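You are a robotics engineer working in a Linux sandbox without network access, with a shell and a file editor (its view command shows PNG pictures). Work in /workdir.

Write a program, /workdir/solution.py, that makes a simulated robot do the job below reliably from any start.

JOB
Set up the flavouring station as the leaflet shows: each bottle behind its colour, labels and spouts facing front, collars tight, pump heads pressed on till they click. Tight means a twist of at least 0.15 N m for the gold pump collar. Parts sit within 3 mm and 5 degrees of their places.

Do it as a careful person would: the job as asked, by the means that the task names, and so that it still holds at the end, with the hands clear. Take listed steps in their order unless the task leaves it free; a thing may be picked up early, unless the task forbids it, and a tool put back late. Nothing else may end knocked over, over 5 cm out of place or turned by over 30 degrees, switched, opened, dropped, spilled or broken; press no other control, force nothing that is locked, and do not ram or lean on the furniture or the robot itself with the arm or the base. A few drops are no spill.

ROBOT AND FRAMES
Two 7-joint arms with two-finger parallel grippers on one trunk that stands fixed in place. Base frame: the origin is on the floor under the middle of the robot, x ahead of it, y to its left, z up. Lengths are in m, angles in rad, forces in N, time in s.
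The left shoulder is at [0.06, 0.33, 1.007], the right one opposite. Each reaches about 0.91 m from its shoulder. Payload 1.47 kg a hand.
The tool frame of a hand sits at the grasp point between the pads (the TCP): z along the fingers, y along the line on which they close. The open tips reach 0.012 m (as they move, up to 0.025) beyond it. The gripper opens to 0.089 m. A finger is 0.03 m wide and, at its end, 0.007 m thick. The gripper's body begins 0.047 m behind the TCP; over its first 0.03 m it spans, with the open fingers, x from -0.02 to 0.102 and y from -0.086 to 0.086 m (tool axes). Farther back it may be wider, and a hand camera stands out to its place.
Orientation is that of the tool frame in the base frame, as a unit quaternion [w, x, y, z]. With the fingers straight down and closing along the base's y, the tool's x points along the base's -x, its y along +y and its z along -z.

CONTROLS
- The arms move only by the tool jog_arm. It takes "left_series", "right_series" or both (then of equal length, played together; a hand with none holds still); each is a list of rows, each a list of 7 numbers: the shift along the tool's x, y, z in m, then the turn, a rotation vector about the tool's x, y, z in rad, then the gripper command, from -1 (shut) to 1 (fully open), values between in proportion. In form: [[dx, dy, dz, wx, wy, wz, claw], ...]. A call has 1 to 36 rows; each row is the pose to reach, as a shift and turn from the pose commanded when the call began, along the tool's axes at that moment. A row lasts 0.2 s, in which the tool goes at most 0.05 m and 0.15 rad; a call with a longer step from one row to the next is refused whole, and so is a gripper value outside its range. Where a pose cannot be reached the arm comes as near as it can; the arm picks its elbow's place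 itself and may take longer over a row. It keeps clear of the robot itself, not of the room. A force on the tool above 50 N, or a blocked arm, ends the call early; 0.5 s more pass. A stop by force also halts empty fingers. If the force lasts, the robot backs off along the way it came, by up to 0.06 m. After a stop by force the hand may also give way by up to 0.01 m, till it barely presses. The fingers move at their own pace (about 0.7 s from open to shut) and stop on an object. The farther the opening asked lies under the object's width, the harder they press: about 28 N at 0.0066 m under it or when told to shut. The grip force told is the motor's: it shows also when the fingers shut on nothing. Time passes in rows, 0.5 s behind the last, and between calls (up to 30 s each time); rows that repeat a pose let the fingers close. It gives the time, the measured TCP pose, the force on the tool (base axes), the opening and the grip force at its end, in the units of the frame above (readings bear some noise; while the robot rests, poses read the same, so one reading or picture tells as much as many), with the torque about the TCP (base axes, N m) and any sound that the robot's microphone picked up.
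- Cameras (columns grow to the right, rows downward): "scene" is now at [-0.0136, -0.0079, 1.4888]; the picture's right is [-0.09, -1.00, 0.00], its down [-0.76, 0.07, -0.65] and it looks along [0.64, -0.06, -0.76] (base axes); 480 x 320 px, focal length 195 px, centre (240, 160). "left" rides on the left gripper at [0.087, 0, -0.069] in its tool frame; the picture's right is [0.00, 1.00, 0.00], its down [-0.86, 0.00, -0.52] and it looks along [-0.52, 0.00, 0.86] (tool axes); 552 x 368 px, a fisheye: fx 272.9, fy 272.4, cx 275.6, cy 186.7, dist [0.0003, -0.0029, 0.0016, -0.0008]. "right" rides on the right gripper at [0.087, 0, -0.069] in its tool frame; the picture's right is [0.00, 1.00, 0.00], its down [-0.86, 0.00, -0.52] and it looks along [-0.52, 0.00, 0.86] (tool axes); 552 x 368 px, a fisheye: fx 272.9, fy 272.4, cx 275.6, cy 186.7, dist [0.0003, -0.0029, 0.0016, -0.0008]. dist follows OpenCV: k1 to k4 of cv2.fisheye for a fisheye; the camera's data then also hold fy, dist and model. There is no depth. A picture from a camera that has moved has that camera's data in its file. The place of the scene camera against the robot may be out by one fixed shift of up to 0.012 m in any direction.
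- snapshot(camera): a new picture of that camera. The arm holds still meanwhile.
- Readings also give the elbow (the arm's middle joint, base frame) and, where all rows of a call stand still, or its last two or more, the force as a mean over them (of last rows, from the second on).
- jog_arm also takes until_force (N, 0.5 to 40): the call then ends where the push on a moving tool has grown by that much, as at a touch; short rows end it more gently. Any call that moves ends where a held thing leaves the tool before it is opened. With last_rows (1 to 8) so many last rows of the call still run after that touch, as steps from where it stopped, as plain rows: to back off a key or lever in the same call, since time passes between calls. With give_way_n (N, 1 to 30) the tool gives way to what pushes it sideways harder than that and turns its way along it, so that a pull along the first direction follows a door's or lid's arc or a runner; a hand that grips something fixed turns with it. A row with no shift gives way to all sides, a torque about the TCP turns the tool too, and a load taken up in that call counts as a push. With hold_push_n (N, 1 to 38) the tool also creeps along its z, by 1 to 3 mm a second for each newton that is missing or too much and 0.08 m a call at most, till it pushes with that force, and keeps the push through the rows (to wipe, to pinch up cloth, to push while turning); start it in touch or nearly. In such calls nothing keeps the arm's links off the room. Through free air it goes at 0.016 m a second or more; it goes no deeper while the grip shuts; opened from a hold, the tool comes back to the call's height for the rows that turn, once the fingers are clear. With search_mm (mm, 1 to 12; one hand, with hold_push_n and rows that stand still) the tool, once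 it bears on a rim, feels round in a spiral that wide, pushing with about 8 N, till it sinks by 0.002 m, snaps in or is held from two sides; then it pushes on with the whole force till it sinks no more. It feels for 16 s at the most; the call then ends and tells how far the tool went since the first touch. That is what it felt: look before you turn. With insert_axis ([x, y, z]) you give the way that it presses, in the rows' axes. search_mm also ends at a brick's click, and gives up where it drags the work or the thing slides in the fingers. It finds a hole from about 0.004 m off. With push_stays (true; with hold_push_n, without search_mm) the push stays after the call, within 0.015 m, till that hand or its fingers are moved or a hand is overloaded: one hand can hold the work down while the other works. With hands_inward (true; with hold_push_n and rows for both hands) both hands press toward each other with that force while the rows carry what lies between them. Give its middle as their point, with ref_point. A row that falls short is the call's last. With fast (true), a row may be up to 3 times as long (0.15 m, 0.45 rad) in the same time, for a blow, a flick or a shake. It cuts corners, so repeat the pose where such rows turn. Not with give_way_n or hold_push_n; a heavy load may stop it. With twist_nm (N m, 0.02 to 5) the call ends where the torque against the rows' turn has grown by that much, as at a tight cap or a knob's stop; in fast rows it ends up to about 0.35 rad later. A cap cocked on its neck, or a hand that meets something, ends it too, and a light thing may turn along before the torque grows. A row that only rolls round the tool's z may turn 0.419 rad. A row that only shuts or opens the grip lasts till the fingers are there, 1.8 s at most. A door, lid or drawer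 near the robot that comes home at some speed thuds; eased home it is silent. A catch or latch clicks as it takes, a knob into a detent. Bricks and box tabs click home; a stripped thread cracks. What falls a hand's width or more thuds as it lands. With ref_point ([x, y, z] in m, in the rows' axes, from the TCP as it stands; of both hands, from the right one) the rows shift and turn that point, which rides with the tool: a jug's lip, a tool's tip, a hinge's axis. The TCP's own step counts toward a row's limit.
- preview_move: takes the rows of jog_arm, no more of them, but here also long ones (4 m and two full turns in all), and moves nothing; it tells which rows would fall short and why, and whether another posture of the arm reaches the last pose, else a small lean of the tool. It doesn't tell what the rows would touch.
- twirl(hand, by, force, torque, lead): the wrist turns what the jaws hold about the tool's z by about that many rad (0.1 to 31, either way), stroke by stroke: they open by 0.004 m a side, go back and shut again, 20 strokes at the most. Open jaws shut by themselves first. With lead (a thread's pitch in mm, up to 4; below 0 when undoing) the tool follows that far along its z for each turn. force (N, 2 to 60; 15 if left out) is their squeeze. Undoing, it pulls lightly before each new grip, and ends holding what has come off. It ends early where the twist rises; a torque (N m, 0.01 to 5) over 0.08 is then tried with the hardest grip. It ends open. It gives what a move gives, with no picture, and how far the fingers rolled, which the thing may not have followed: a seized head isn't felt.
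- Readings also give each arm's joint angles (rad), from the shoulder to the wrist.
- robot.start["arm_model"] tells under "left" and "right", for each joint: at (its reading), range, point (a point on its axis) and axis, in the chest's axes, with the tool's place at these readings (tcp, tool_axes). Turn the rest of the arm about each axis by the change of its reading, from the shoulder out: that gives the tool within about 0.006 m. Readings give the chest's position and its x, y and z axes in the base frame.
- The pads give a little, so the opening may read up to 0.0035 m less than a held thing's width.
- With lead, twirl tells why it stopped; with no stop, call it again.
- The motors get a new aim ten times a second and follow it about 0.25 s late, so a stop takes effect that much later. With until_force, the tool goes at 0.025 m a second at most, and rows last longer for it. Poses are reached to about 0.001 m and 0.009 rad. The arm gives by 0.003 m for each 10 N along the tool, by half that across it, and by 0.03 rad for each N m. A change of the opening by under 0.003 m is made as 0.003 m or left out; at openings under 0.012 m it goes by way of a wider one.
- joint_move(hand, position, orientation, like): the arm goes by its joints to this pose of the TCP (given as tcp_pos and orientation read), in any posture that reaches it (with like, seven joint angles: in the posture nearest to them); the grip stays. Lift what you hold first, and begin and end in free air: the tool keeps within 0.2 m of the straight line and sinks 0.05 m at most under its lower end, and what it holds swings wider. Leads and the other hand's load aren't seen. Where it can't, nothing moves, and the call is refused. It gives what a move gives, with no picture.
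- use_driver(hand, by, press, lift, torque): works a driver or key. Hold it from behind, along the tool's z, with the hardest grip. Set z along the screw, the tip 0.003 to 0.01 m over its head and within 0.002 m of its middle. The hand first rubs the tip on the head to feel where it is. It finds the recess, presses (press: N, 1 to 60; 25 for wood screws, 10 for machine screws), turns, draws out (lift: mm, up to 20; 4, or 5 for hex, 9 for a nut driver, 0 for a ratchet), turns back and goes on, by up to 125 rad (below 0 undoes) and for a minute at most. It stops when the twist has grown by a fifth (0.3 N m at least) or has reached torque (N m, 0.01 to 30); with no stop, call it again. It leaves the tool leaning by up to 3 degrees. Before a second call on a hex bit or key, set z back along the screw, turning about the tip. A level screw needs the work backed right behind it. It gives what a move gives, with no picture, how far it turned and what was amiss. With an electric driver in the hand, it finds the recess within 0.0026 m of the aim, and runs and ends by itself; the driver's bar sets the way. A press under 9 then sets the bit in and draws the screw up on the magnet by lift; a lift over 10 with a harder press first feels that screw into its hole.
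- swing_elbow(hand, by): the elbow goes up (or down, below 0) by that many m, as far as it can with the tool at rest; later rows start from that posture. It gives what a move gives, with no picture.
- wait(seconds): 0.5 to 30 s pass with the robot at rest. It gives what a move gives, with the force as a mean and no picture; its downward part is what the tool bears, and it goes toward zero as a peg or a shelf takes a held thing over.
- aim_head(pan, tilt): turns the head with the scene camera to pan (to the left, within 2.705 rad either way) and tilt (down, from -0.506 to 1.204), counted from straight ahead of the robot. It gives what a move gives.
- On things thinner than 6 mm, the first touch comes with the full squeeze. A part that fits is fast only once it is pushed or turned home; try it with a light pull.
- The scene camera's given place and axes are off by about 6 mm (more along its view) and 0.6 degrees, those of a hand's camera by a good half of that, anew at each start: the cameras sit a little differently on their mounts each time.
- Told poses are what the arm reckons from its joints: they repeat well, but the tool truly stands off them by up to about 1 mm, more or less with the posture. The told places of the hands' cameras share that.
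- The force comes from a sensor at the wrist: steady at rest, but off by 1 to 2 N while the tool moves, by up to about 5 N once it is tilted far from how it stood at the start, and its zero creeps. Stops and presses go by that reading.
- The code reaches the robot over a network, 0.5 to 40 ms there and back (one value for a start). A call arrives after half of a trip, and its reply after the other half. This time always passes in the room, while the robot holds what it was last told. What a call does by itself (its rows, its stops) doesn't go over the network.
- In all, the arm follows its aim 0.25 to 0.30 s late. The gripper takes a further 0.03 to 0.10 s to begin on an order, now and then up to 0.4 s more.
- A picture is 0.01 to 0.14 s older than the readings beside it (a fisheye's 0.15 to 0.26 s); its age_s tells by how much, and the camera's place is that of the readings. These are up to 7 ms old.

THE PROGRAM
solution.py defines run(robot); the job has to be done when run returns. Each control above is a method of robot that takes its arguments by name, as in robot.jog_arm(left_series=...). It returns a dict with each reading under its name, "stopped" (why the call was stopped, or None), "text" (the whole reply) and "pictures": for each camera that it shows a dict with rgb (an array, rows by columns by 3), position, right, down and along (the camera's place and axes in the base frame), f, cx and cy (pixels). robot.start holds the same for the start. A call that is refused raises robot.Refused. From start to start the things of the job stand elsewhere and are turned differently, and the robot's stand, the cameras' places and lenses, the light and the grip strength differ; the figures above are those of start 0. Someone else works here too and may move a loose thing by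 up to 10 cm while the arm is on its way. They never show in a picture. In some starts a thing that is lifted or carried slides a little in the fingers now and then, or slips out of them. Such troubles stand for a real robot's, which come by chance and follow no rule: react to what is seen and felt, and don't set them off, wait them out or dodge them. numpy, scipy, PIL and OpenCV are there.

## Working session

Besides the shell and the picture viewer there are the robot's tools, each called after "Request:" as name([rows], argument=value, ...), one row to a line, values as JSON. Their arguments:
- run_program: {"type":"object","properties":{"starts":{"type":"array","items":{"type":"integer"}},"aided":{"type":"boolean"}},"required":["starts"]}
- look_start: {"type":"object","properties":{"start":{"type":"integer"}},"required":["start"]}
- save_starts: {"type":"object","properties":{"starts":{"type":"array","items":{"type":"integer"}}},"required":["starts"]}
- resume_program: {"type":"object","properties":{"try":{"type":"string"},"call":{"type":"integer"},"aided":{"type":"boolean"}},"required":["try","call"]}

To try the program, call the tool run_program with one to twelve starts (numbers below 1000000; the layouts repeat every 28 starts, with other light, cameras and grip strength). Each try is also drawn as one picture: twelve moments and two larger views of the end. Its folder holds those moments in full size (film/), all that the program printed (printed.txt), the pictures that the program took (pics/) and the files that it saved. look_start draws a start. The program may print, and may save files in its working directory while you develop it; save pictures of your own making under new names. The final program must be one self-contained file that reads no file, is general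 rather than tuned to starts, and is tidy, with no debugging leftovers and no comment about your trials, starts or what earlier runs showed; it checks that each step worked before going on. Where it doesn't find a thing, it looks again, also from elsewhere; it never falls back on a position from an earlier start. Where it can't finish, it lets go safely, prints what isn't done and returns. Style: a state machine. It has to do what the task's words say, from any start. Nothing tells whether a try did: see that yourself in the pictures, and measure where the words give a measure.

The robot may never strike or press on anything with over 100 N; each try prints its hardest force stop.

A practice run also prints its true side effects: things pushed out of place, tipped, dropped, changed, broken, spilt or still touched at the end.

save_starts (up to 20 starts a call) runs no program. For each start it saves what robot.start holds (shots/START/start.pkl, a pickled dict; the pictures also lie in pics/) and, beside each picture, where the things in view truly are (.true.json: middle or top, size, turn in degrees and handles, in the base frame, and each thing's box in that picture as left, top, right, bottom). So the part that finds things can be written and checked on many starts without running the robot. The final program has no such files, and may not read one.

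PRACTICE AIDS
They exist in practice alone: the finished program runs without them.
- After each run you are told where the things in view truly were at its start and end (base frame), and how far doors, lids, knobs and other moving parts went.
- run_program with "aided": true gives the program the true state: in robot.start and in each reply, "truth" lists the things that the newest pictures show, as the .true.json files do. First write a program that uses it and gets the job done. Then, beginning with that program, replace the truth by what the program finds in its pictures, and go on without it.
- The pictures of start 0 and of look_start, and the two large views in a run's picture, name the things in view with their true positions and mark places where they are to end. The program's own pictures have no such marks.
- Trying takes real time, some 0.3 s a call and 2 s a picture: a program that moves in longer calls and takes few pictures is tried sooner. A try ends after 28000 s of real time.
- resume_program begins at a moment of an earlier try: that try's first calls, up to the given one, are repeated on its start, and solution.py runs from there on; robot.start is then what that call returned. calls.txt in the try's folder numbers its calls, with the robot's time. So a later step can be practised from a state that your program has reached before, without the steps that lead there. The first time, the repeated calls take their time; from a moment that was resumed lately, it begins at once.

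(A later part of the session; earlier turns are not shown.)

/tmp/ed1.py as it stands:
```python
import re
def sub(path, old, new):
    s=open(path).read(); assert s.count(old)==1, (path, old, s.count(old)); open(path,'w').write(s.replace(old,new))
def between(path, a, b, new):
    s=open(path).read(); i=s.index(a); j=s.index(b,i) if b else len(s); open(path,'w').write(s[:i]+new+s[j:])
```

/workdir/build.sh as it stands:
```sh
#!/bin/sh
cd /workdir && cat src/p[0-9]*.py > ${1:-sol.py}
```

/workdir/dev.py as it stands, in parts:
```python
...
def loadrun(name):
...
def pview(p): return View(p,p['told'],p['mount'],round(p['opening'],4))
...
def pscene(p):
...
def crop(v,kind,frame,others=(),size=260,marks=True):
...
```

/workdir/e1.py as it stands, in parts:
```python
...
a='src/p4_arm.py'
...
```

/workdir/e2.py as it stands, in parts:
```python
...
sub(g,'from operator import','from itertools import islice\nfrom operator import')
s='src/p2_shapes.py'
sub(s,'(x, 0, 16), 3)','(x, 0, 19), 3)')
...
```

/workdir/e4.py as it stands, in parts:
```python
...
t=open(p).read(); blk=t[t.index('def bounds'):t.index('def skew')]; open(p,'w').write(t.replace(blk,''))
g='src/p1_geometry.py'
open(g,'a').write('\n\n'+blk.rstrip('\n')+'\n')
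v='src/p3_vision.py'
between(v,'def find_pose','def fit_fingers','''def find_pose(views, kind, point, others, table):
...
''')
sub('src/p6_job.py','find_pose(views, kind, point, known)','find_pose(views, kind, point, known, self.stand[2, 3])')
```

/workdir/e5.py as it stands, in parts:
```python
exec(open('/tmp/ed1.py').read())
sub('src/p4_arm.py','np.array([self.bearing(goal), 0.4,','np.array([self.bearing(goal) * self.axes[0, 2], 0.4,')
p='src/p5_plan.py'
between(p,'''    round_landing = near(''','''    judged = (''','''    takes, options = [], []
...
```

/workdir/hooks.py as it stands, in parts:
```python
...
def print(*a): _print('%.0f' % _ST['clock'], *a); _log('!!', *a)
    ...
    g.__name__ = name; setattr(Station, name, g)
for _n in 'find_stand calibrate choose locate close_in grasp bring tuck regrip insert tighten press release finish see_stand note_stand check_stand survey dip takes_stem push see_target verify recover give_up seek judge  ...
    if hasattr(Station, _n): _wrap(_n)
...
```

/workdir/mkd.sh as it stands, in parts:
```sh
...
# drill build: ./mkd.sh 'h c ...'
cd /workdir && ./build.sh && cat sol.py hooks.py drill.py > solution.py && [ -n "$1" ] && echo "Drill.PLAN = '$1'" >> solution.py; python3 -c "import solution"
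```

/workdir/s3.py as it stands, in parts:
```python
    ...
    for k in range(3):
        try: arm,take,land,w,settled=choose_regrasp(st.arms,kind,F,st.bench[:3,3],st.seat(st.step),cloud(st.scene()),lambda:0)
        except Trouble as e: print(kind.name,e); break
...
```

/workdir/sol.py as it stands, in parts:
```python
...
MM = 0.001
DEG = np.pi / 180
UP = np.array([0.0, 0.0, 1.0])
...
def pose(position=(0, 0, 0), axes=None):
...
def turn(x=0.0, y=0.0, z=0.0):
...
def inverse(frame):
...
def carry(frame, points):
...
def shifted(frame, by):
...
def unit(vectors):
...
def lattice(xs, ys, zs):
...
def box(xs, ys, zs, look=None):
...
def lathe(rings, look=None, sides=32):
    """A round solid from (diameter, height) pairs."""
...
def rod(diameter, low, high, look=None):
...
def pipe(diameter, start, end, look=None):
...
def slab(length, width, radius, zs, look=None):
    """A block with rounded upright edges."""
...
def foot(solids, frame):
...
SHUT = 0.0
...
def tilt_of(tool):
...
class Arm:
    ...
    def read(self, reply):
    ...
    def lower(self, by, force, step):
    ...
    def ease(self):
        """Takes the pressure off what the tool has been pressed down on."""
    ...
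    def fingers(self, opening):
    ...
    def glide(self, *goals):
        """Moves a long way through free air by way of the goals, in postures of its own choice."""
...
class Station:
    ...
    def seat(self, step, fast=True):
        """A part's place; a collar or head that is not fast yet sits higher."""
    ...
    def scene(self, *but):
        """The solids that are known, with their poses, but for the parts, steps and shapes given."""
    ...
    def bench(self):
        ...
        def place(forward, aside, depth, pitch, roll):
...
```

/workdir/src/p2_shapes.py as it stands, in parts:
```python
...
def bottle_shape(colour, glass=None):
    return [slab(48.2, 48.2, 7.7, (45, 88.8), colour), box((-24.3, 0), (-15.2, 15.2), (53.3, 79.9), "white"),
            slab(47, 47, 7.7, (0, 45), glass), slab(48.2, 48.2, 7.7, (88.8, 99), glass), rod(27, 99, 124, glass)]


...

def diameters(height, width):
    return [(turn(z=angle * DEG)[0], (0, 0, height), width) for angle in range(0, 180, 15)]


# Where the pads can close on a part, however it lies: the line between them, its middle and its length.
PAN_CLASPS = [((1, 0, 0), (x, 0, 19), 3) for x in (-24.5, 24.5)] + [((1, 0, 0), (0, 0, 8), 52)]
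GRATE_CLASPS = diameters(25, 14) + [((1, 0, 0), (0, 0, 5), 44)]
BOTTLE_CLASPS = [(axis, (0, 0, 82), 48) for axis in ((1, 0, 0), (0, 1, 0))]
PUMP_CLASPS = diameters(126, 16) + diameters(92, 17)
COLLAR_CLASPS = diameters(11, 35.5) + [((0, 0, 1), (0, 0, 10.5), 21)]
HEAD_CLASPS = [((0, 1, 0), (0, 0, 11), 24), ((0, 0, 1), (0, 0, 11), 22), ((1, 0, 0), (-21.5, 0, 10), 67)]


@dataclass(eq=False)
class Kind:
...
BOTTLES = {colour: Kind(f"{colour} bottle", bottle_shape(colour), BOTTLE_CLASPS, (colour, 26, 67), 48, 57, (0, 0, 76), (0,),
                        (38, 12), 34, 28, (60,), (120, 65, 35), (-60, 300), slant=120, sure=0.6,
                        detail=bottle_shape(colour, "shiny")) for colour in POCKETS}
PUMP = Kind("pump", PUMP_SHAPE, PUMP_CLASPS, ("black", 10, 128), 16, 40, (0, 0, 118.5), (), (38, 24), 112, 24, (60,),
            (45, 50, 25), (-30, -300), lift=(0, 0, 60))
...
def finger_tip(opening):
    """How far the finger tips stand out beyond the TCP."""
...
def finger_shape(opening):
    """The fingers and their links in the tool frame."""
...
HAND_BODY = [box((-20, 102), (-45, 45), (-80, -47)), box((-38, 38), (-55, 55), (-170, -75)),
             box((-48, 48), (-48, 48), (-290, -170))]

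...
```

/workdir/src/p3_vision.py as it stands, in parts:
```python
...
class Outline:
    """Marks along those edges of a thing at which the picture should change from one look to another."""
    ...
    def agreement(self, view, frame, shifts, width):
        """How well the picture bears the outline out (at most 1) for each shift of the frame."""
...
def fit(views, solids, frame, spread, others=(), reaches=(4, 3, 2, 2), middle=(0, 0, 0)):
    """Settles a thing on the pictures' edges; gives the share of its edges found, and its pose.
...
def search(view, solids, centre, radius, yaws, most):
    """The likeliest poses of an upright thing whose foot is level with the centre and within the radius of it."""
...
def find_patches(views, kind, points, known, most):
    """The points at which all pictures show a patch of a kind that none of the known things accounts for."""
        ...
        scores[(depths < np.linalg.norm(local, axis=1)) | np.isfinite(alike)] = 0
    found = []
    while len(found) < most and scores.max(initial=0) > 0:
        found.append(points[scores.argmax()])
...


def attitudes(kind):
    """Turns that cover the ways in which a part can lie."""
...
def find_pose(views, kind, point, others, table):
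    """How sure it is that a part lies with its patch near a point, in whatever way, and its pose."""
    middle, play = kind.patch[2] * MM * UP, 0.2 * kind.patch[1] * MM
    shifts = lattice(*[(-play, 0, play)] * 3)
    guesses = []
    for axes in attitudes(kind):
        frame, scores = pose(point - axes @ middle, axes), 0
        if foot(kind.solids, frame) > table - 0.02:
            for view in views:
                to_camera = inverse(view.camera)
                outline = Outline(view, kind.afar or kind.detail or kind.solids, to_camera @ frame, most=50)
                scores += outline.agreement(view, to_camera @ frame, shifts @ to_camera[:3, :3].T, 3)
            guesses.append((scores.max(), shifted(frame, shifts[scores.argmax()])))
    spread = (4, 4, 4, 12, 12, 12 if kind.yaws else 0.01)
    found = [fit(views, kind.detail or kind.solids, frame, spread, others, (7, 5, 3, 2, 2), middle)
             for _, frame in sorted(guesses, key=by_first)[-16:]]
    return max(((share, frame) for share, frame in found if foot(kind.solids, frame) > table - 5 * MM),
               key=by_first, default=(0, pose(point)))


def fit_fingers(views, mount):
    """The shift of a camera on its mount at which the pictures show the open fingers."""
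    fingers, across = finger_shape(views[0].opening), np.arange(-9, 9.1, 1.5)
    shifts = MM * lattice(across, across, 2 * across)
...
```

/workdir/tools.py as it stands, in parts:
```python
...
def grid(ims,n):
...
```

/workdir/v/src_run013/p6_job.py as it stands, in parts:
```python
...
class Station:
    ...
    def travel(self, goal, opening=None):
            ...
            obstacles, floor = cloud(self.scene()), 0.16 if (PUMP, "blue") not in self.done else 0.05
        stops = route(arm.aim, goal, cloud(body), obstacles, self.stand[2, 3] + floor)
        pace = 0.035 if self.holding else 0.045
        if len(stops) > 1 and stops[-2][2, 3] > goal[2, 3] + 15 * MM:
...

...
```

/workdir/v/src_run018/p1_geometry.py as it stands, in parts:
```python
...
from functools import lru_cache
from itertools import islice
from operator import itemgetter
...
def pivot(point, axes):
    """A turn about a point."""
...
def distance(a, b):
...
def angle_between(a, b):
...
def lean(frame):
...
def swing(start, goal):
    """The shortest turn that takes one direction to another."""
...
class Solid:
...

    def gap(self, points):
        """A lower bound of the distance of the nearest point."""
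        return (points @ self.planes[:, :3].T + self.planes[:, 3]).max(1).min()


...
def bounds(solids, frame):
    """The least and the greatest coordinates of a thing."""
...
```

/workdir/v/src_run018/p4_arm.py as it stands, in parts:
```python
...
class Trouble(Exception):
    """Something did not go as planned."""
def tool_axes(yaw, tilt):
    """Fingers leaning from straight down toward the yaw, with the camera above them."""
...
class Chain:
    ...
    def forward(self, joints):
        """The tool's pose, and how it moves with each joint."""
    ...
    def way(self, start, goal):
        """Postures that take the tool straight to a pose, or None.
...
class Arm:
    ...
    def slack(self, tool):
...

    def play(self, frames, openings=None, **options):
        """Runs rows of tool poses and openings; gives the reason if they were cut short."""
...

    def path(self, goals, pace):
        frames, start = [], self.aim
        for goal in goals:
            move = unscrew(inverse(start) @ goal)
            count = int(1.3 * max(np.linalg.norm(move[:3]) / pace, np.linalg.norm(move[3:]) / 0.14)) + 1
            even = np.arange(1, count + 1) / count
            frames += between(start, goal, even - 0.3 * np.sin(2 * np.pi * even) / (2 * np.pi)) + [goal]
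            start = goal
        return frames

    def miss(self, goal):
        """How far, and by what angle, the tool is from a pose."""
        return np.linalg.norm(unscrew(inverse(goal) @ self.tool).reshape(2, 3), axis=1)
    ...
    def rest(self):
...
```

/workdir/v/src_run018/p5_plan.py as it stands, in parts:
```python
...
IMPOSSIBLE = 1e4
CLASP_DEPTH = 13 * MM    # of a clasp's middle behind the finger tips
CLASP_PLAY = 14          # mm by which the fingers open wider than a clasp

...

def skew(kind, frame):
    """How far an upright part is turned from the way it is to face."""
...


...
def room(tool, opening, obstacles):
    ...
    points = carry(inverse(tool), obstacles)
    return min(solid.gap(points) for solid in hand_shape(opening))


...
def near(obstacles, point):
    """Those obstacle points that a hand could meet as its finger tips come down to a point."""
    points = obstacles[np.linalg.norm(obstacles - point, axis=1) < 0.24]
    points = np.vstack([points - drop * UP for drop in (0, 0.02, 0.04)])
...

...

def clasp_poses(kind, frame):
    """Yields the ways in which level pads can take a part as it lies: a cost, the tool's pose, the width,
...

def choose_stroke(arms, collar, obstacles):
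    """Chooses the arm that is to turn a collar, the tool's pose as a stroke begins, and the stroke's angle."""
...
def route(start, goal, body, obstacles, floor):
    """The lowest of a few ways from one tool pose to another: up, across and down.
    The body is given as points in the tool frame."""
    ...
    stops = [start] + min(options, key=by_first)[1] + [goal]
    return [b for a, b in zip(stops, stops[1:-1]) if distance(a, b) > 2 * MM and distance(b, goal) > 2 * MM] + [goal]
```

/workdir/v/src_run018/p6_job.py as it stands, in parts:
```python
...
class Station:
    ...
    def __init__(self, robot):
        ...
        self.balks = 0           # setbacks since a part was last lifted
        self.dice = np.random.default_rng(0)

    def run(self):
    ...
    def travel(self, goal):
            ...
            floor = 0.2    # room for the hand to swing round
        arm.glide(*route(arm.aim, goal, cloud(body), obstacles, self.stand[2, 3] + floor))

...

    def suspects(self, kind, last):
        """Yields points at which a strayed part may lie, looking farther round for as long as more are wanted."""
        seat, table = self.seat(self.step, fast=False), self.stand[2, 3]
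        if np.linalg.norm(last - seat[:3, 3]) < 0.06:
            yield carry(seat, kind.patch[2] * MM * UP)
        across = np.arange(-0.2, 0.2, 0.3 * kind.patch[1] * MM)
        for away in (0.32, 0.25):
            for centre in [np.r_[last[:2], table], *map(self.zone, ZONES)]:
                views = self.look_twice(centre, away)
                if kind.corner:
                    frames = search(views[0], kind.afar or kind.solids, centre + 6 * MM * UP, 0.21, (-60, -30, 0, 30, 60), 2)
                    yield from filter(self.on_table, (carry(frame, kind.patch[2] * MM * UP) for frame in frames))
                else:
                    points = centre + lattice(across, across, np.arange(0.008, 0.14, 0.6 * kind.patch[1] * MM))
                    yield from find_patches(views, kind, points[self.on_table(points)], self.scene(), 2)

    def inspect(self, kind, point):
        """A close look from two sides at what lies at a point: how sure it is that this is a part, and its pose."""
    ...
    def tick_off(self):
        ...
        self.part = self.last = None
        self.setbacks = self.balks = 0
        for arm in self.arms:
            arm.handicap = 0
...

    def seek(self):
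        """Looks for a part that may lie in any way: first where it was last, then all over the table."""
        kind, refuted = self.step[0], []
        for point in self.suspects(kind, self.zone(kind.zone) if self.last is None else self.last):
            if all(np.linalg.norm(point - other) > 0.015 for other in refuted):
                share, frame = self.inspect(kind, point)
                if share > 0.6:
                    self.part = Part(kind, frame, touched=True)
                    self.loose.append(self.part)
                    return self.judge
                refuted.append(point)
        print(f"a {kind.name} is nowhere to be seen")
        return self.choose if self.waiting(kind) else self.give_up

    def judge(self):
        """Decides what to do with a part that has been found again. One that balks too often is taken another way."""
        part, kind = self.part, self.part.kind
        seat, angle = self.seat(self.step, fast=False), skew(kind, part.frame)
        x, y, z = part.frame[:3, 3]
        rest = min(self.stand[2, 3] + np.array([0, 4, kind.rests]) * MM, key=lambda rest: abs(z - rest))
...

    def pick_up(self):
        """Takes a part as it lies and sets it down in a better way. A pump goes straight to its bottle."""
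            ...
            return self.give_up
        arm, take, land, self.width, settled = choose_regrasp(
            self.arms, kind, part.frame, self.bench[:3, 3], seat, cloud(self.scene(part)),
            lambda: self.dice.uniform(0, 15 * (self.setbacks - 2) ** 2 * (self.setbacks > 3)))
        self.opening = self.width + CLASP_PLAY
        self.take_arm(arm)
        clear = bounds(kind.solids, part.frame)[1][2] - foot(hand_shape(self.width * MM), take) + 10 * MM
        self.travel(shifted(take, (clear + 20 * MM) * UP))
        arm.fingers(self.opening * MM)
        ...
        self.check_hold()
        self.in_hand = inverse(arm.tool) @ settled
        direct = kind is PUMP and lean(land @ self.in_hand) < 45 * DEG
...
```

```bash
cd /workdir; cat > s7.py <<'E'
from dev import *
P=loadrun('018_start10'); kind=BOTTLES['orange']; out=[]
for i in (103,123):
    p=P[i]; V=[pview(P[j]) for j in (i,i+1)]; st=pscene(p); known=st.scene(); point=p['note']
    z=unit(np.array([.83,.52,.2])); y=unit(np.cross(z,-UP)); x=np.cross(y,z); A=np.c_[x,y,z]
    F=pose(np.array([.691,.157,.798])-.062*z,A)
    across = np.linspace(-1, 1, 17) * kind.patch[1] * MM
    pt = next(iter(find_patches(V, kind, point + lattice(across, across, 2 * across), known, 1)), point)
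    sh,F=fit(V,kind.detail,F,(4,4,4,12,12,12),known,(7,5,3,2,2),(0,0,.067))
    print(sh,F[:3,2],carry(F,(0,0,.067))*1e3,point*1e3,pt*1e3, fit(V,kind.solids,F,(1,1,1,1,1,1),known,(2,),(0,0,.067))[0])
    k=copy(kind); k.solids=kind.detail
    out+=[crop(v,k,F,known,size=330) for v in V]
cv2.imwrite('v/a.png',grid(out,4))
E
python3 s7.py
```

```text
0.5910690089654593 [0.84 0.5  0.21] [693.38 158.31 799.05] [687.62 156.88 819.67] [687.62 156.88 826.17] 0.7302109888324003
0.5610026907965335 [0.84 0.5  0.2 ] [692.85 158.67 799.34] [703.22 164.68 788.47] [686.97 158.18 827.47] 0.7088079218133071
```

View /workdir/v/a.png

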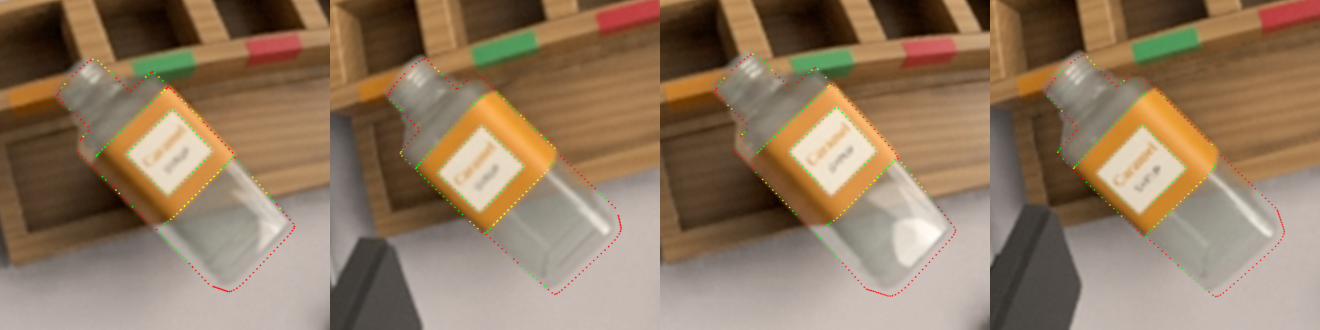

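```bash
cd /workdir
cat > /tmp/e.py <<'E'
exec(open('/tmp/ed1.py').read())
p='src/p2_shapes.py'
sub(p,'''            slab(47, 47, 7.7, (0, 45), glass), slab(48.2, 48.2, 7.7, (88.8, 99), glass), rod(27, 99, 124, glass)]
''','''            slab(46, 46, 7.7, (1, 45), glass), slab(46, 46, 7.7, (88.8, 94), glass), lathe([(46, 94), (27, 105)], glass),
            rod(26, 105, 124, glass)]
''')
between(p,'def diameters(','@dataclass(eq=False)','''def diameters(height, width):
    return [[turn(z=angle * DEG) @ (side * width / 2, 0, height) for side in (-1, 1)] for angle in range(0, 180, 15)]


# The pairs of points on which the pads can close, however a part lies.
PAN_CLASPS = [((a, 0, 14), (b, 0, 14)) for a, b in ((-26, -23), (23, 26), (-26, 26))]
GRATE_CLASPS = diameters(19, 14) + [((-22, 0, 6), (22, 0, 6))]
BOTTLE_CLASPS = diameters(78, 48)[::6]
PUMP_CLASPS = diameters(124, 16) + diameters(92, 17)
COLLAR_CLASPS = diameters(11, 35.5) + [((0, 0, 0), (0, 0, 21))]
HEAD_CLASPS = [((0, -12, 11), (0, 12, 11)), ((0, 0, 0), (0, 0, 22)), ((12, 0, 9), (-55, 0, 9))]


''')
sub(p,'''             box((-48, 48), (-48, 48), (-290, -170))]''','''             box((-48, 48), (-48, 48), (-290, -170)), pipe(110, (-76, -60, -247), (-76, 60, -247))]''')
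p='src/p3_vision.py'
between(p,'''    middle, play = kind.patch[2]''','def fit_fingers','''    middle, play = kind.patch[2] * MM * UP, 0.2 * kind.patch[1] * MM
    sight = np.mean([view.camera[:3, 3] for view in views], axis=0) - point
    aside, guesses = lattice(*[(-play, 0, play)] * 2, [0]), []
    for axes in attitudes(kind):
        frame, scores = pose(point - axes @ middle, axes), 0
        above = foot(kind.solids, frame) - table
        if above > -0.02:
            shifts = np.vstack([aside + sight * rise / sight[2] for rise in (-above, -above / 2, -play, 0, play)])
            for view in views:
                to_camera = inverse(view.camera)
                outline = Outline(view, kind.afar or kind.detail or kind.solids, to_camera @ frame, most=50)
                scores += outline.agreement(view, to_camera @ frame, shifts @ to_camera[:3, :3].T, 3)
            guesses.append((scores.max(), shifted(frame, shifts[scores.argmax()])))
    spread = (4, 4, 4, 12, 12, 12 if kind.yaws else 0.01)
    found = [fit(views, kind.detail or kind.solids, frame, spread, others, (7, 5, 3, 2, 2), middle)
             for _, frame in sorted(guesses, key=by_first)[-20:]]
    return max(((share, frame) for share, frame in found if foot(kind.solids, frame) > table - 5 * MM),
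               key=by_first, default=(0, pose(point)))


''')
E
python3 /tmp/e.py; ./build.sh; python3 s6.py; python3 s7.py
```

```text
018_start1 93 collar true tilt 90 share 0.83 rival 0.76 lean 90 [0.26 0.23 1.78] [-0.51 -0.86  0.01] 1.8s
018_start1 97 collar true tilt 0 share 0.96 rival 0.66 lean 1 [0.09 0.54 1.2 ] [-0.   -0.01  1.  ] 1.9s
018_start2 98 collar true tilt 0 share 0.89 rival 0.63 lean 0 [-0.02  0.26  1.4 ] [ 0.   -0.01  1.  ] 1.7s
018_start2 109 collar true tilt 10 share 0.54 rival 0.46 lean 169 [-3.24  1.68 20.21] [ 0.19 -0.02 -0.98] 1.8s
018_start2 113 collar true tilt 0 share 0.97 rival 0.62 lean 1 [-0.22  0.78  1.33] [-0.   -0.01  1.  ] 1.8s
018_start2 117 collar true tilt 90 share 0.89 rival 0.83 lean 90 [0.28 1.06 1.23] [-0.64  0.77  0.  ] 1.8s
018_start2 121 collar true tilt 0 share 0.96 rival 0.61 lean 1 [0.08 0.8  0.9 ] [-0.01 -0.01  1.  ] 1.8s
018_start2 126 collar true tilt 180 share 0.74 rival 0.59 lean 179 [0.31 0.65 1.79] [ 0.01  0.01 -1.  ] 1.7s
018_start2 130 collar true tilt 90 share 0.84 rival 0.80 lean 88 [-0.28  0.95  0.38] [0.62 0.79 0.03] 1.8s
018_start2 135 collar true tilt 180 share 0.77 rival 0.66 lean 178 [0.52 0.46 2.18] [ 0.01  0.02 -1.  ] 1.7s
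018_start2 139 collar true tilt 90 share 0.85 rival 0.78 lean 89 [0.34 1.18 0.88] [0.65 0.76 0.02] 1.8s
018_start2 143 collar true tilt 0 share 0.95 rival 0.62 lean 1 [0.18 1.52 1.62] [-0.01 -0.01  1.  ] 1.7s
018_start10 77 collar true tilt 90 share 0.87 rival 0.76 lean 88 [-0.58 -0.48  0.29] [0.45 0.89 0.03] 1.8s
018_start10 81 collar true tilt 0 share 0.92 rival 0.66 lean 2 [-0.67  0.08  1.21] [0.03 0.01 1.  ] 1.8s
018_start10 103 orange bottle true tilt 78 share 0.58 rival 0.49 lean 76 [-0.51 -0.72  0.43] [0.83 0.5  0.24] 6.8s
018_start10 123 orange bottle true tilt 78 share 0.54 rival 0.48 lean 76 [-0.47 -0.57  0.65] [0.83 0.51 0.25] 6.9s
0.5567276568779718 [0.83 0.5  0.24] [694.21 158.52 799.38] [687.62 156.88 819.67] [687.62 156.88 826.17] 0.6801656280058321
0.5302889216576148 [0.83 0.5  0.24] [694.05 158.69 799.58] [703.22 164.68 788.47] [686.97 158.18 827.47] 0.6636752586586212
```

View /workdir/v/a.png

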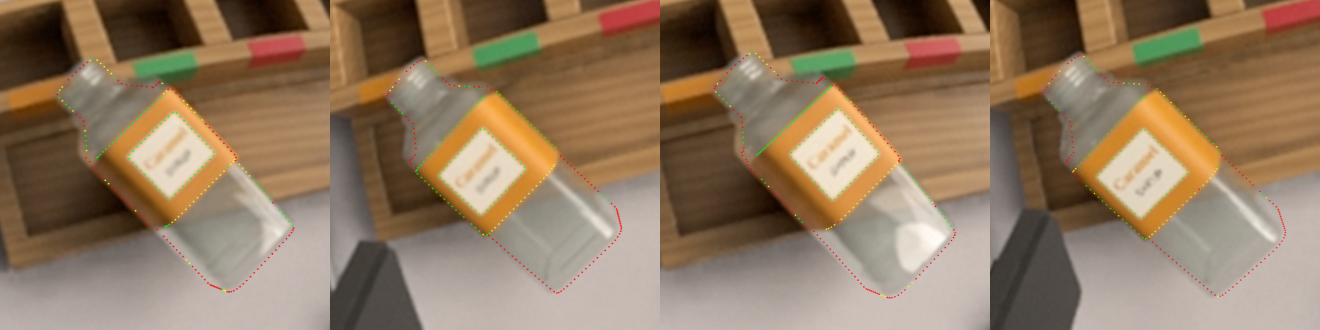

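```bash
cd /workdir; cat > /tmp/e.py <<'E'
exec(open('/tmp/ed1.py').read())
p='src/p2_shapes.py'
sub(p,'slab(46, 46, 7.7, (1, 45), glass)','slab(46, 46, 7.7, (0, 45), glass)')
p='src/p4_arm.py'
between(p,'''        for goal in goals:
            postures = self.chain.way''',None,'''        for goal in goals:
            postures = self.chain.way(self.joints, goal)
            try:
                for joints in postures or []:
                    self.hop(goal if joints is postures[-1] else self.chain.forward(joints)[0], joints)
            except self.robot.Refused:
                postures = None
            if not postures:
                self.go(goal)
''')
sub(p,'''    def play(self, frames''','''    def drawn_in(self, tool):
        """The pose, moved as far toward the shoulder as it takes to be within reach."""
        inward = unit((self.shoulder - tool[:3, 3]) * (1, 1, 0))
        options = (shifted(tool, way * MM * inward) for way in range(0, 120, 5))
        return next((option for option in options if self.slack(option) > 5 * MM), tool)

    def play(self, frames''')
p='src/p5_plan.py'
sub(p,'''CLASP_DEPTH = 13 * MM    # of a clasp's middle behind the finger tips
''','')
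sub(p,"axis=1) < 0.24]","axis=1) < 0.32]")
between(p,'def clasp_poses(','def choose_stroke','''def clasp_poses(kind, frame, table):
    """Yields the ways in which level pads can take a part as it lies: a cost, the tool's pose, the width,
    and the pose that the part takes on as they shut."""
    floor = foot(kind.solids, frame)
    for clasp in kind.clasps:
        ends = carry(frame, np.multiply(clasp, MM))
        point, across, width = ends.mean(0), unit(ends[1] - ends[0]), round(np.linalg.norm(ends[1] - ends[0]) / MM)
        if abs(across[2]) > 0.45:
            continue
        settled, tip = pivot(point, swing(across, unit(across * (1, 1, 0)))) @ frame, finger_tip(width * MM)
        for side, tilt, aside in product((-90, 90), range(-25, 66, 10), (-9, -5, 0, 5, 9)):
            axes = tool_axes(np.arctan2(across[1], across[0]) + side * DEG, tilt * DEG)
            tool = pose(point, axes) @ pose((aside * MM, 0, 13 * MM - tip))
            tool = tool @ pose((0, 0, min(foot(finger_shape(width * MM), tool) - floor, 0) / np.cos(tilt * DEG)))
            x, _, z = carry(inverse(tool), ends).T
            margin = min(0.015 - np.abs(x).max(), tip - z.max()) / MM
            headroom = (foot(HAND_BODY, tool) - table) / MM
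            if margin > 2 and headroom > 5:
                cost = max(8 - margin, 0) ** 2 + (max(28 - headroom, 0) / 4) ** 2 + (across[2] / 0.1) ** 2
                yield cost, tool, width, settled


def landing_tilt(kind, in_hand, width):
    """The cost and the tilt of the tool at which a held part is upright, or else as near to that as it can rest.
    A squat part rights itself from a fair slant."""
    low, high = bounds(kind.solids, np.eye(4))
    slant, options = min((high - low)[:2].min() / high[2], 1) * 8 * DEG, []
    for tilt in np.arange(-50, 91, 2.5) * DEG:
        tool = pose(axes=tool_axes(0, tilt))
        quarters = round(lean(tool @ in_hand) / (90 * DEG))
        low, high = bounds(kind.solids, tool @ in_hand)
        fall = low[2] - min(foot(finger_shape(width * MM), tool), foot(HAND_BODY, tool) - 12 * MM, low[2])
        cost = (IMPOSSIBLE if kind.corner else 200) * quarters + (quarters == 1) * (high - low)[2] / MM * 3
        cost += ((lean(tool @ in_hand) - quarters * 90 * DEG) / slant) ** 2 + (fall / (3 * MM)) ** 2
        options.append((cost + ((tilt - BEST_TILT) / (25 * DEG)) ** 2, tilt, fall))
    return min(options)


def landings(kind, in_hand, tilt, fall, bench, seat):
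    """Yields costs and tool poses at which a held part comes down on the bench, facing front if it is upright.
    An upright pump cannot stand there, and comes down in its place."""
    for yaw in np.arange(-180, 180, 10) * DEG:
        tool = pose(axes=tool_axes(yaw, tilt))
        frame = tool @ in_hand
        low, high = bounds(kind.solids, frame)
        upright = lean(frame) < 45 * DEG
        shift = seat[:3, 3] - frame[:3, 3] if upright and kind is PUMP else bench - np.r_[(low + high)[:2] / 2, low[2] - fall]
        yield upright * min((skew(kind, frame) / (10 * DEG)) ** 2, 100), shifted(tool, shift)


def choose_regrasp(arms, kind, frame, bench, seat, obstacles, tried):
    """Chooses how to take a part that lies anyhow and set it down better, in a way that has not been tried yet:
    the arm, the tool's poses for both, the width, and the part's pose once it is gripped."""
    takes, options = [], []
    round_part, round_landing = (near(obstacles, point) for point in (
        np.r_[frame[:2, 3], foot(kind.solids, frame)], pinch_point(kind, seat) if kind is PUMP else bench))
    for cost, take, width, settled in clasp_poses(kind, frame, bench[2]):
        cost += 40 * sum(distance(take, other) < 0.03 and angle_between(take, other) < 25 * DEG for other in tried)
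        firsts = [(cost + strain(arm, take, width + CLASP_PLAY, round_part) + arm.handicap, arm) for arm in arms]
        if min(firsts, key=by_first)[0] < IMPOSSIBLE:
            second, *landing = landing_tilt(kind, inverse(take) @ settled, width)
            takes += [(first + second, arm, take, landing, width, settled) for first, arm in firsts]
    judged = ((cost + stiffness(arm, take), arm, take, *rest) for cost, arm, take, *rest in sorted(takes, key=by_first))
    for first, arm, take, landing, width, settled in islice(filter(possible, judged), 50):
        options += [(first + second + strain(arm, land, width + CLASP_PLAY, round_landing), arm, take, land, width, settled)
                    for second, land in landings(kind, inverse(take) @ settled, *landing, bench, seat)]
    judged = ((cost + stiffness(arm, land), arm, take, land, *rest)
              for cost, arm, take, land, *rest in filter(possible, sorted(options, key=by_first)))
    best = min(islice(filter(possible, judged), 40), key=by_first, default=None)
    if best is None:
        raise Trouble(f"no hand gets at the {kind.name} as it lies")
    return best[1:]


''')
sub(p,'''def skew(kind, frame):''','''def possible(option):
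    return option[0] < IMPOSSIBLE


def skew(kind, frame):''')
sub('src/p1_geometry.py','import islice','import islice, product')
E
python3 /tmp/e.py; ./build.sh; sed -i 's/lambda:0)/[])/' s3.py; python3 s3.py 1
```

```text
head 90 0 l w 67 yaw  -38 tilt  55 -> yaw   80 tilt -20 lean 15 head -10 fall 3 [6, 2, 5, 1] stiff 0 0 29s
head 90 0 l w 24 yaw  -10 tilt   5 -> yaw    0 tilt   7 lean 2 head -0 fall 1 [4, 1, 1, 1] stiff 0 0 61s
head -90 0 r w 67 yaw   57 tilt -15 -> yaw   70 tilt  63 lean 13 head -20 fall 1 [4, 1, 8, 1] stiff 0 0 24s
head -90 0 l w 24 yaw  -20 tilt   5 -> yaw    0 tilt   7 lean 2 head 0 fall 1 [4, 1, 1, 1] stiff 0 0 55s
head 180 0 r w 67 yaw   29 tilt  55 -> yaw  100 tilt -30 lean 95 head 10 fall 4 [4, 2, 5, 1] stiff 0 0 25s
head 180 0 l w 67 yaw  -80 tilt -15 -> yaw  -70 tilt  63 lean 18 head 20 fall 1 [5, 1, 9, 1] stiff 0 0 47s
head 180 0 l w 67 yaw  -70 tilt -15 -> yaw  -80 tilt   5 lean 2 head 10 fall 0 [5, 1, 1, 1] stiff 0 0 76s
head 0 0 r w 24 yaw  -35 tilt  15 -> yaw    0 tilt  15 lean 0 head -0 fall 0 [2, 1, 1, 1] stiff 0 0 30s
collar 90 0 l w 36 yaw  -95 tilt -25 -> yaw  -40 tilt  60 lean 5 head 50 fall 1 [4, 1, 7, 1] stiff 0 0 25s
collar 180 0 l w 35 yaw  -65 tilt -25 -> yaw  -30 tilt  63 lean 92 head 165 fall 2 [3, 1, 6, 1] stiff 0 0 33s
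collar 180 0 l w 36 yaw  -30 tilt -15 -> yaw  -30 tilt  63 lean 15 head 165 fall 0 [5, 2, 6, 1] stiff 0 0 56s
collar 180 0 l w 36 yaw  -30 tilt  -5 -> yaw  -30 tilt  12 lean 3 head 165 fall 1 [4, 1, 1, 1] stiff 0 0 105s
pump 88 0 l w 17 yaw  -46 tilt -15 -> yaw  -20 tilt  72 lean 0 head 70 fall 24 [6, 2, 6, 1] stiff 0 0 10s
pump 88 0 r w 16 yaw  -80 tilt -25 -> yaw   30 tilt  63 lean 1 head 120 fall 24 [2, 1, 4, 1] stiff 0 0 10s
pump 88 0 l w 16 yaw  -57 tilt -15 -> yaw  -10 tilt  72 lean 1 head 80 fall 24 [4, 1, 4, 1] stiff 0 0 8s
red bo 90 0 l w 48 yaw    1 tilt -15 -> yaw  -70 tilt  75 lean 0 head 20 fall 0 [4, 1, 9, 1] stiff 0 0 10s
red bo 0 90 l w 48 yaw -111 tilt -25 -> yaw    0 tilt  65 lean 0 head 0 fall -0 [5, 1, 8, 1] stiff 0 0 9s
red bo 0 0 l w 48 yaw  -50 tilt  15 -> yaw -170 tilt  15 lean 0 head 10 fall 0 [4, 2, 2, 1] stiff 0 0 14s
drip p 0 10 l w 3 yaw  -73 tilt  25 -> yaw  -80 tilt  25 lean 0 head 10 fall 0 [4, 2, 1, 1] stiff 0 0 4s
grate 0 10 r w 14 yaw   32 tilt   5 -> yaw   20 tilt  15 lean 0 head 5 fall 0 [4, 1, 1, 1] stiff 0 0 12s
```

```bash
cd /workdir; cat > /tmp/e.py <<'E'
exec(open('/tmp/ed1.py').read())
p='src/p1_geometry.py'
sub(p,'''        return (points @ self.planes[:, :3].T + self.planes[:, 3]).max(1).min()''','''        return (self.planes[:, :3] @ points.T + self.planes[:, 3:]).max(0).min()''')
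E
python3 /tmp/e.py; ./build.sh; sed 's/for kind,rots in .*/for kind,rots in ((HEAD,[(90,0)]),):/' s3.py > s8.py; OMP_NUM_THREADS=1 python3 -m cProfile -s tottime s8.py 1 | head -22 | cut -c1-150
```

```text
head 90 0 l w 67 yaw  -38 tilt  55 -> yaw   80 tilt -20 lean 15 head -10 fall 3 [6, 2, 5, 1] stiff 0 0 9s
head 90 0 l w 24 yaw  -10 tilt   5 -> yaw    0 tilt   7 lean 2 head -0 fall 1 [4, 1, 1, 1] stiff 0 0 18s
         9050667 function calls (9035462 primitive calls) in 19.070 seconds

   Ordered by: internal time

   ncalls  tottime  percall  cumtime  percall filename:lineno(function)
    36190    8.195    0.000    9.753    0.000 sol.py:129(gap)
   290330    2.107    0.000    2.107    0.000 {method 'reduce' of 'numpy.ufunc' objects}
   143265    1.130    0.000    1.148    0.000 sol.py:46(carry)
   130205    0.711    0.000    0.711    0.000 {Rodrigues}
    12279    0.710    0.000    2.443    0.000 sol.py:640(forward)
    38740    0.338    0.000    0.472    0.000 _index_tricks_impl.py:344(__getitem__)
   171125    0.253    0.000    0.350    0.000 _twodim_base_impl.py:176(eye)
    11665    0.252    0.000    0.381    0.000 _linalg.py:2442(lstsq)
      160    0.226    0.001    0.520    0.003 sol.py:99(__init__)
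    15913    0.223    0.000    0.754    0.000 numeric.py:1556(cross)
    11805    0.212    0.000    0.929    0.000 sol.py:38(unscrew)
     2354    0.206    0.000    4.392    0.002 sol.py:651(solve)
    12439    0.197    0.000    0.394    0.000 numeric.py:2373(isclose)
    96120    0.182    0.000    0.280    0.000 numeric.py:1420(normalize_axis_tuple)
    65139    0.169    0.000    0.393    0.000 shape_base.py:220(vstack)
```

```bash
cd /workdir; cat > /tmp/e.py <<'E'
exec(open('/tmp/ed1.py').read())
p='src/p1_geometry.py'
sub(p,'''    def gap(self, points):
        """A lower bound of the distance of the nearest point."""
        return (self.planes[:, :3] @ points.T + self.planes[:, 3:]).max(0).min()
''','''    def gaps(self, points):
        """A lower bound of the distance of each point."""
        return (self.planes[:, :3] @ points.T + self.planes[:, 3:]).max(0)
''')
sub('src/p5_plan.py','solid.gap(points) for','solid.gaps(points).min() for')
p='src/p3_vision.py'
sub(p,'''    found = []
    while len(found) < most''','''    for solids, frame in known:
        scores[np.min([solid.gaps(carry(inverse(frame), points)) for solid in solids], axis=0) < 6 * MM] = 0
    found = []
    while len(found) < most''')
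p='src/p6_job.py'
sub(p,'''        self.dice = np.random.default_rng(0)
''','''        self.tried = []          # tool poses in which a strayed part has been taken in this step
''')
sub(p,'''        arm.glide(*route(arm.aim, goal, cloud(body), obstacles, self.stand[2, 3] + floor))''',
'''        stops = route(arm.aim, goal, cloud(body), obstacles, self.stand[2, 3] + floor)
        arm.glide(*map(arm.drawn_in, stops), goal)''')
sub('src/p5_plan.py','''and distance(b, goal) > 2 * MM] + [goal]''','''and distance(b, goal) > 2 * MM]''')
sub('src/p5_plan.py','''"""The lowest of a few ways from''','''"""The stops on the lowest of a few ways from''')
between(p,'    def suspects(','    def inspect(','''    def suspects(self, kind, last):
        """Yields, look by look, the points at which a strayed part may lie."""
        seat, table = self.seat(self.step, fast=False), self.stand[2, 3]
        if np.linalg.norm(last - seat[:3, 3]) < 0.06:
            yield [carry(seat, kind.patch[2] * MM * UP)]
        across = np.arange(-0.2, 0.2, 0.3 * kind.patch[1] * MM)
        for away in (0.32, 0.25):
            for centre in [np.r_[last[:2], table], *map(self.zone, ZONES)]:
                views = self.look_twice(centre, away)
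                if kind.corner:
                    frames = search(views[0], kind.afar or kind.solids, centre + 6 * MM * UP, 0.21, (-60, -30, 0, 30, 60), 2)
                    yield filter(self.on_table, (carry(frame, kind.patch[2] * MM * UP) for frame in frames))
                else:
                    points = centre + lattice(across, across, np.arange(0.008, 0.14, 0.6 * kind.patch[1] * MM))
                    yield find_patches(views, kind, points[self.on_table(points)], self.scene(), 4)

''')
sub(p,'''        self.setbacks = self.balks = 0
        for arm''','''        self.setbacks, self.balks, self.tried = 0, 0, []
        for arm''')
between(p,'    def seek(self):','    def judge(','''    def seek(self):
        """Looks for a part that may lie in any way: first where it was last, then all over the table.
        The more has been looked at, the less sure it needs to be of the best find."""
        kind, inspected, best = self.step[0], [], (0, None)
        bar = 0.6 if kind in BOTTLES.values() else 0.78
        for points in self.suspects(kind, self.zone(kind.zone) if self.last is None else self.last):
            bar = max(bar - 0.04, 0.45)
            for point in points:
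                if best[0] < bar and all(np.linalg.norm(point - other) > 0.015 for other in inspected):
                    inspected.append(point)
                    best = max(best, self.inspect(kind, point), key=by_first)
            if best[0] >= bar:
                self.part = Part(kind, best[1], touched=True)
                self.loose.append(self.part)
                return self.judge
        print(f"a {kind.name} is nowhere to be seen")
        return self.choose if self.waiting(kind) else self.give_up

''')
between(p,'''        arm, take, land, self.width, settled = choose_regrasp(''','''        self.in_hand = inverse(arm.tool) @ settled''','''        arm, take, land, self.width, settled = choose_regrasp(
            self.arms, kind, part.frame, self.bench[:3, 3], seat, cloud(self.scene(part)), self.tried)
        self.tried.append(take)
        self.opening = self.width + CLASP_PLAY
        self.take_arm(arm)
        self.clasp(take)
''')
sub(p,'''    def pick_up(self):''','''    def clasp(self, take):
        """Feels its way down to a tool pose and shuts the fingers, which get longer as they do so."""
        arm, part = self.arm, self.part
        clear = bounds(part.kind.solids, part.frame)[1][2] - foot(finger_shape(self.width * MM), take) + 10 * MM
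        growth = (finger_tip(self.width * MM) - finger_tip(self.opening * MM)) * np.cos(tilt_of(take))
        self.travel(shifted(take, (clear + 20 * MM) * UP))
        arm.fingers(self.opening * MM)
        arm.go(shifted(take, clear * UP), within=MM)
        rise = 0
        if arm.lower(clear - 6 * MM, 5, 3 * MM) or arm.lower(growth + 8 * MM, 5, MM):
            arm.ease()
            rise = arm.tool[2, 3] + growth - take[2, 3]
        if rise > 7 * MM:
            raise Trouble(f"the fingers met something on the way to the {part.kind.name}")
        arm.go(shifted(take, rise * UP), pace=0.01)
        arm.fingers(SHUT)
        self.check_hold()

    def pick_up(self):''')
p='hooks.py'
sub(p,"pick_up inspect","pick_up clasp inspect")
E
python3 /tmp/e.py; ./build.sh; sed -n 70,120p mock.py
```

```text
S.fit=lambda v,so,f,*a,**k:(1,f)
S.in_sight=lambda *a:True
Arm.nudge=lambda s,d,most:(s.play([shifted(s.aim,d*(most/2)*MM)]),most/2)[1]
Arm.view=lambda s,p=None:None
for st in map(int,sys.argv[1:]):
    T=truth(st); g=lambda n:sorted([t for t in T if n in t['name']],key=lambda t:-t['centre'][1])
    loose=[Part(PAN,tpose(g('drip pan')[0])),Part(GRATE,tpose(g('grate')[0]))]
    for c,n in zip(POCKETS,('caramel','mint','cherry','blueberry')): loose.append(Part(BOTTLES[c],tpose(g(n)[0])))
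    loose+=[Part(PUMP,tpose(t)) for t in g('tube')]+[Part(COLLAR,tpose(t)) for t in g('collar')]+[Part(HEAD,shifted(tpose(t),(-.0455,0,0))) for t in g('collar')]
    for q in loose:
        if abs(heading(q.frame))>2: q.frame=q.frame@pose(axes=turn(z=np.pi))
    tg=g('grate')[0]['tilt']
    if tg>3: loose[1].frame=loose[1].frame@pose((0,0,.007))@pose(axes=turn(y=-tg*DEG*(1 if st%4 else -1)))
    if st%2: loose[0].frame=shifted(loose[0].frame,(.03,0,0))
    r=Robot(st); m=r.S=M(r); m.all=loose; m.true_stand=tpose(g('syrup stand')[0]); t0=time.time()
    try: m.run()
    except Trouble as e: r.w('TROUBLE %s'%e)
    print(st,m.true_stand[:2,3],'gt',tg,'done',len(m.done),'calls',r.n,'hops',r.hops,'elbow out %.2f'%r.elb,' '.join(m.tl)); [print('   '+w,flush=True) for w in r.warn[:4]]
```

```bash
cd /workdir; export OMP_NUM_THREADS=1; (timeout 550 python3 mock.py 0 1 2 3 4 5 6 7 8 9 10 11 12 13 > /tmp/m1.txt 2>&1 &) ; timeout 550 python3 mock.py 14 15 16 17 18 19 20 21 22 23 24 25 26 27 > /tmp/m2.txt 2>&1; sleep 5; cat /tmp/m1.txt /tmp/m2.txt | cut -c1-220
```

```text
0 [ 0.64 -0.1 ] gt 0 done 10 calls 526 hops 182 elbow out 0.18 r20 r15 l20 l20 l30 r20 r20 r20 r20 r20 l15 l20/100
   collar on the orange bottle tighten TROUBLE the collar does not get tight
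1 [0.64 0.06] gt 0 done 10 calls 525 hops 181 elbow out 0.13 r21 r10 l20 l20 l20 l20 l20 r25 r20 r20 l15 l20/100
   collar on the orange bottle tighten TROUBLE the collar does not get tight
2 [ 0.64 -0.1 ] gt 0 done 10 calls 528 hops 184 elbow out 0.18 r20 r15 l20 l20 l30 r20 r20 r20 r20 r20 l15 l20/100
   collar on the orange bottle tighten TROUBLE the collar does not get tight
3 [0.74 0.06] gt 0 done 10 calls 563 hops 198 elbow out 0.17 r26 r20 l20 l25 l30 l40 l45 r40 r35 r30 l20 l30/95
   collar on the orange bottle tighten TROUBLE the collar does not get tight
4 [0.64 0.06] gt 0 done 10 calls 521 hops 177 elbow out 0.13 r20 r15 l20 l20 l20 l20 l20 r25 r20 r20 l20 l20/100
   collar on the orange bottle tighten TROUBLE the collar does not get tight
5 [0.69 0.1 ] gt 0 done 10 calls 533 hops 189 elbow out 0.14 r21 r15 l20 l20 l20 l20 l20 l30 r30 r25 l20 l20/100
   collar on the orange bottle tighten TROUBLE the collar does not get tight
6 [0.74 0.06] gt 0 done 10 calls 563 hops 198 elbow out 0.17 r25 r20 l20 l25 l30 l40 l40 r40 r35 r30 l20 l30/95
   collar on the orange bottle tighten TROUBLE the collar does not get tight
7 [0.74 0.01] gt 17 done 10 calls 545 hops 196 elbow out 0.21 r21 r25 l20 l30 l35 l50 r45 r35 r30 r25 l25 l30/90
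   collar on the orange bottle tighten TROUBLE the collar does not get tight
8 [0.64 0.01] gt 0 done 10 calls 527 hops 183 elbow out 0.16 r20 r10 l20 l20 l20 l25 r25 r20 r20 r20 l15 l20/100
   collar on the orange bottle tighten TROUBLE the collar does not get tight
9 [0.64 0.06] gt 0 done 10 calls 524 hops 180 elbow out 0.13 r21 r15 l20 l20 l20 l20 l20 r25 r20 r20 l15 l20/100
   collar on the orange bottle tighten TROUBLE the collar does not get tight
10 [0.74 0.1 ] gt 5 done 10 calls 549 hops 200 elbow out 0.13 r30 l20 l20 l20 l25 l30 l30 l40 r40 r35 l20 l20/90
   collar on the orange bottle tighten TROUBLE the collar does not get tight
11 [ 0.69 -0.04] gt 0 done 10 calls 531 hops 187 elbow out 0.16 r21 r15 l20 l25 l30 r30 r30 r20 r20 r20 l20 l20/100
   collar on the orange bottle tighten TROUBLE the collar does not get tight
12 [0.74 0.1 ] gt 0 done 10 calls 555 hops 206 elbow out 0.13 r35 r25 l20 l20 l25 l30 l35 r50 r40 r35 l20 l20/90
   collar on the orange bottle tighten TROUBLE the collar does not get tight
13 [0.73 0.06] gt 17 done 10 calls 544 hops 195 elbow out 0.16 r21 r20 l20 l20 l30 l35 l35 r40 r35 r25 l20 l20/90
   collar on the orange bottle tighten TROUBLE the collar does not get tight
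14 [0.64 0.01] gt 3 done 10 calls 522 hops 178 elbow out 0.16 r20 r10 l20 l20 l20 l25 r25 r20 r20 r20 l15 l20/100
   collar on the orange bottle tighten TROUBLE the collar does not get tight
15 [ 0.69 -0.04] gt 0 done 10 calls 532 hops 188 elbow out 0.16 r21 r15 l20 l25 l30 r30 r30 r20 r20 r20 l20 l20/100
   collar on the orange bottle tighten TROUBLE the collar does not get tight
16 [ 0.74 -0.04] gt 17 done 10 calls 552 hops 203 elbow out 0.19 r20 r20 l25 l35 l45 r40 r40 r30 r25 r20 l25 l35/90
   collar on the orange bottle tighten TROUBLE the collar does not get tight
17 [0.74 0.06] gt 0 done 10 calls 560 hops 195 elbow out 0.17 r26 r20 l20 l25 l30 l40 l35 r40 r35 r30 l20 l30/95
   collar on the orange bottle tighten TROUBLE the collar does not get tight
18 [0.64 0.06] gt 5 done 10 calls 538 hops 179 elbow out 0.13 r20 r10 l20 l20 l20 l20 l20 r25 r20 r20 l20 l20/100
   collar on the orange bottle tighten TROUBLE the collar does not get tight
19 [ 0.74 -0.04] gt 10 done 10 calls 551 hops 202 elbow out 0.19 r21 r10 l25 l35 l45 r45 r40 r30 r25 r20 l30 l35/90
   collar on the orange bottle tighten TROUBLE the collar does not get tight
20 [0.69 0.01] gt 1 done 10 calls 533 hops 189 elbow out 0.18 r20 r15 l20 l20 l25 l35 r35 r25 r20 r20 l20 l20/100
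   collar on the orange bottle tighten TROUBLE the collar does not get tight
21 [ 0.74 -0.04] gt 0 done 10 calls 563 hops 198 elbow out 0.19 r21 r20 l25 l35 l45 r45 r40 r30 r25 r20 l25 l35/95
   collar on the orange bottle tighten TROUBLE the collar does not get tight
22 [0.64 0.01] gt 0 done 10 calls 524 hops 180 elbow out 0.16 r20 r15 l20 l20 l20 l25 r25 r20 r20 r20 l15 l20/100
   collar on the orange bottle tighten TROUBLE the collar does not get tight
23 [0.69 0.1 ] gt 1 done 10 calls 549 hops 190 elbow out 0.12 r21 r15 l20 l20 l20 l20 l25 r40 r30 r25 l20 l20/100
   collar on the orange bottle tighten TROUBLE the collar does not get tight
24 [0.74 0.01] gt 0 done 10 calls 539 hops 190 elbow out 0.21 r20 r20 l20 l30 l35 l50 r45 r35 r30 r25 l25 l30/90
   collar on the orange bottle tighten TROUBLE the collar does not get tight
25 [0.64 0.01] gt 17 done 10 calls 536 hops 192 elbow out 0.16 r21 r45 l20 l20 l20 l25 r25 r20 r20 r20 l15 l20/100
   grate close_in J4 [ 0.41 -0.39  0.86] [-0.16 -0.4  -0.02  2.97 -0.01  0.15  0.  ]
   grate close_in J4 [ 0.41 -0.39  0.84] [-0.14 -0.27 -0.03  3.1  -0.02 -0.31  0.01]
   grate close_in J4 [ 0.42 -0.38  0.83] [-0.13  0.09 -0.02  3.13 -0.01 -0.9   0.01]
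   grate close_in J4 [ 0.42 -0.37  0.82] [-0.12  0.57 -0.    3.05  0.   -1.49  0.  ]
26 [0.64 0.1 ] gt 0 done 10 calls 527 hops 183 elbow out 0.11 r20 r15 l20 l20 l20 l20 l20 r30 r20 r20 l20 l20/100
   collar on the orange bottle tighten TROUBLE the collar does not get tight
27 [0.69 0.1 ] gt 0 done 10 calls 528 hops 184 elbow out 0.13 r21 r15 l20 l20 l20 l20 l20 l30 r30 r25 l20 l20/100
   collar on the orange bottle tighten TROUBLE the collar does not get tight
```

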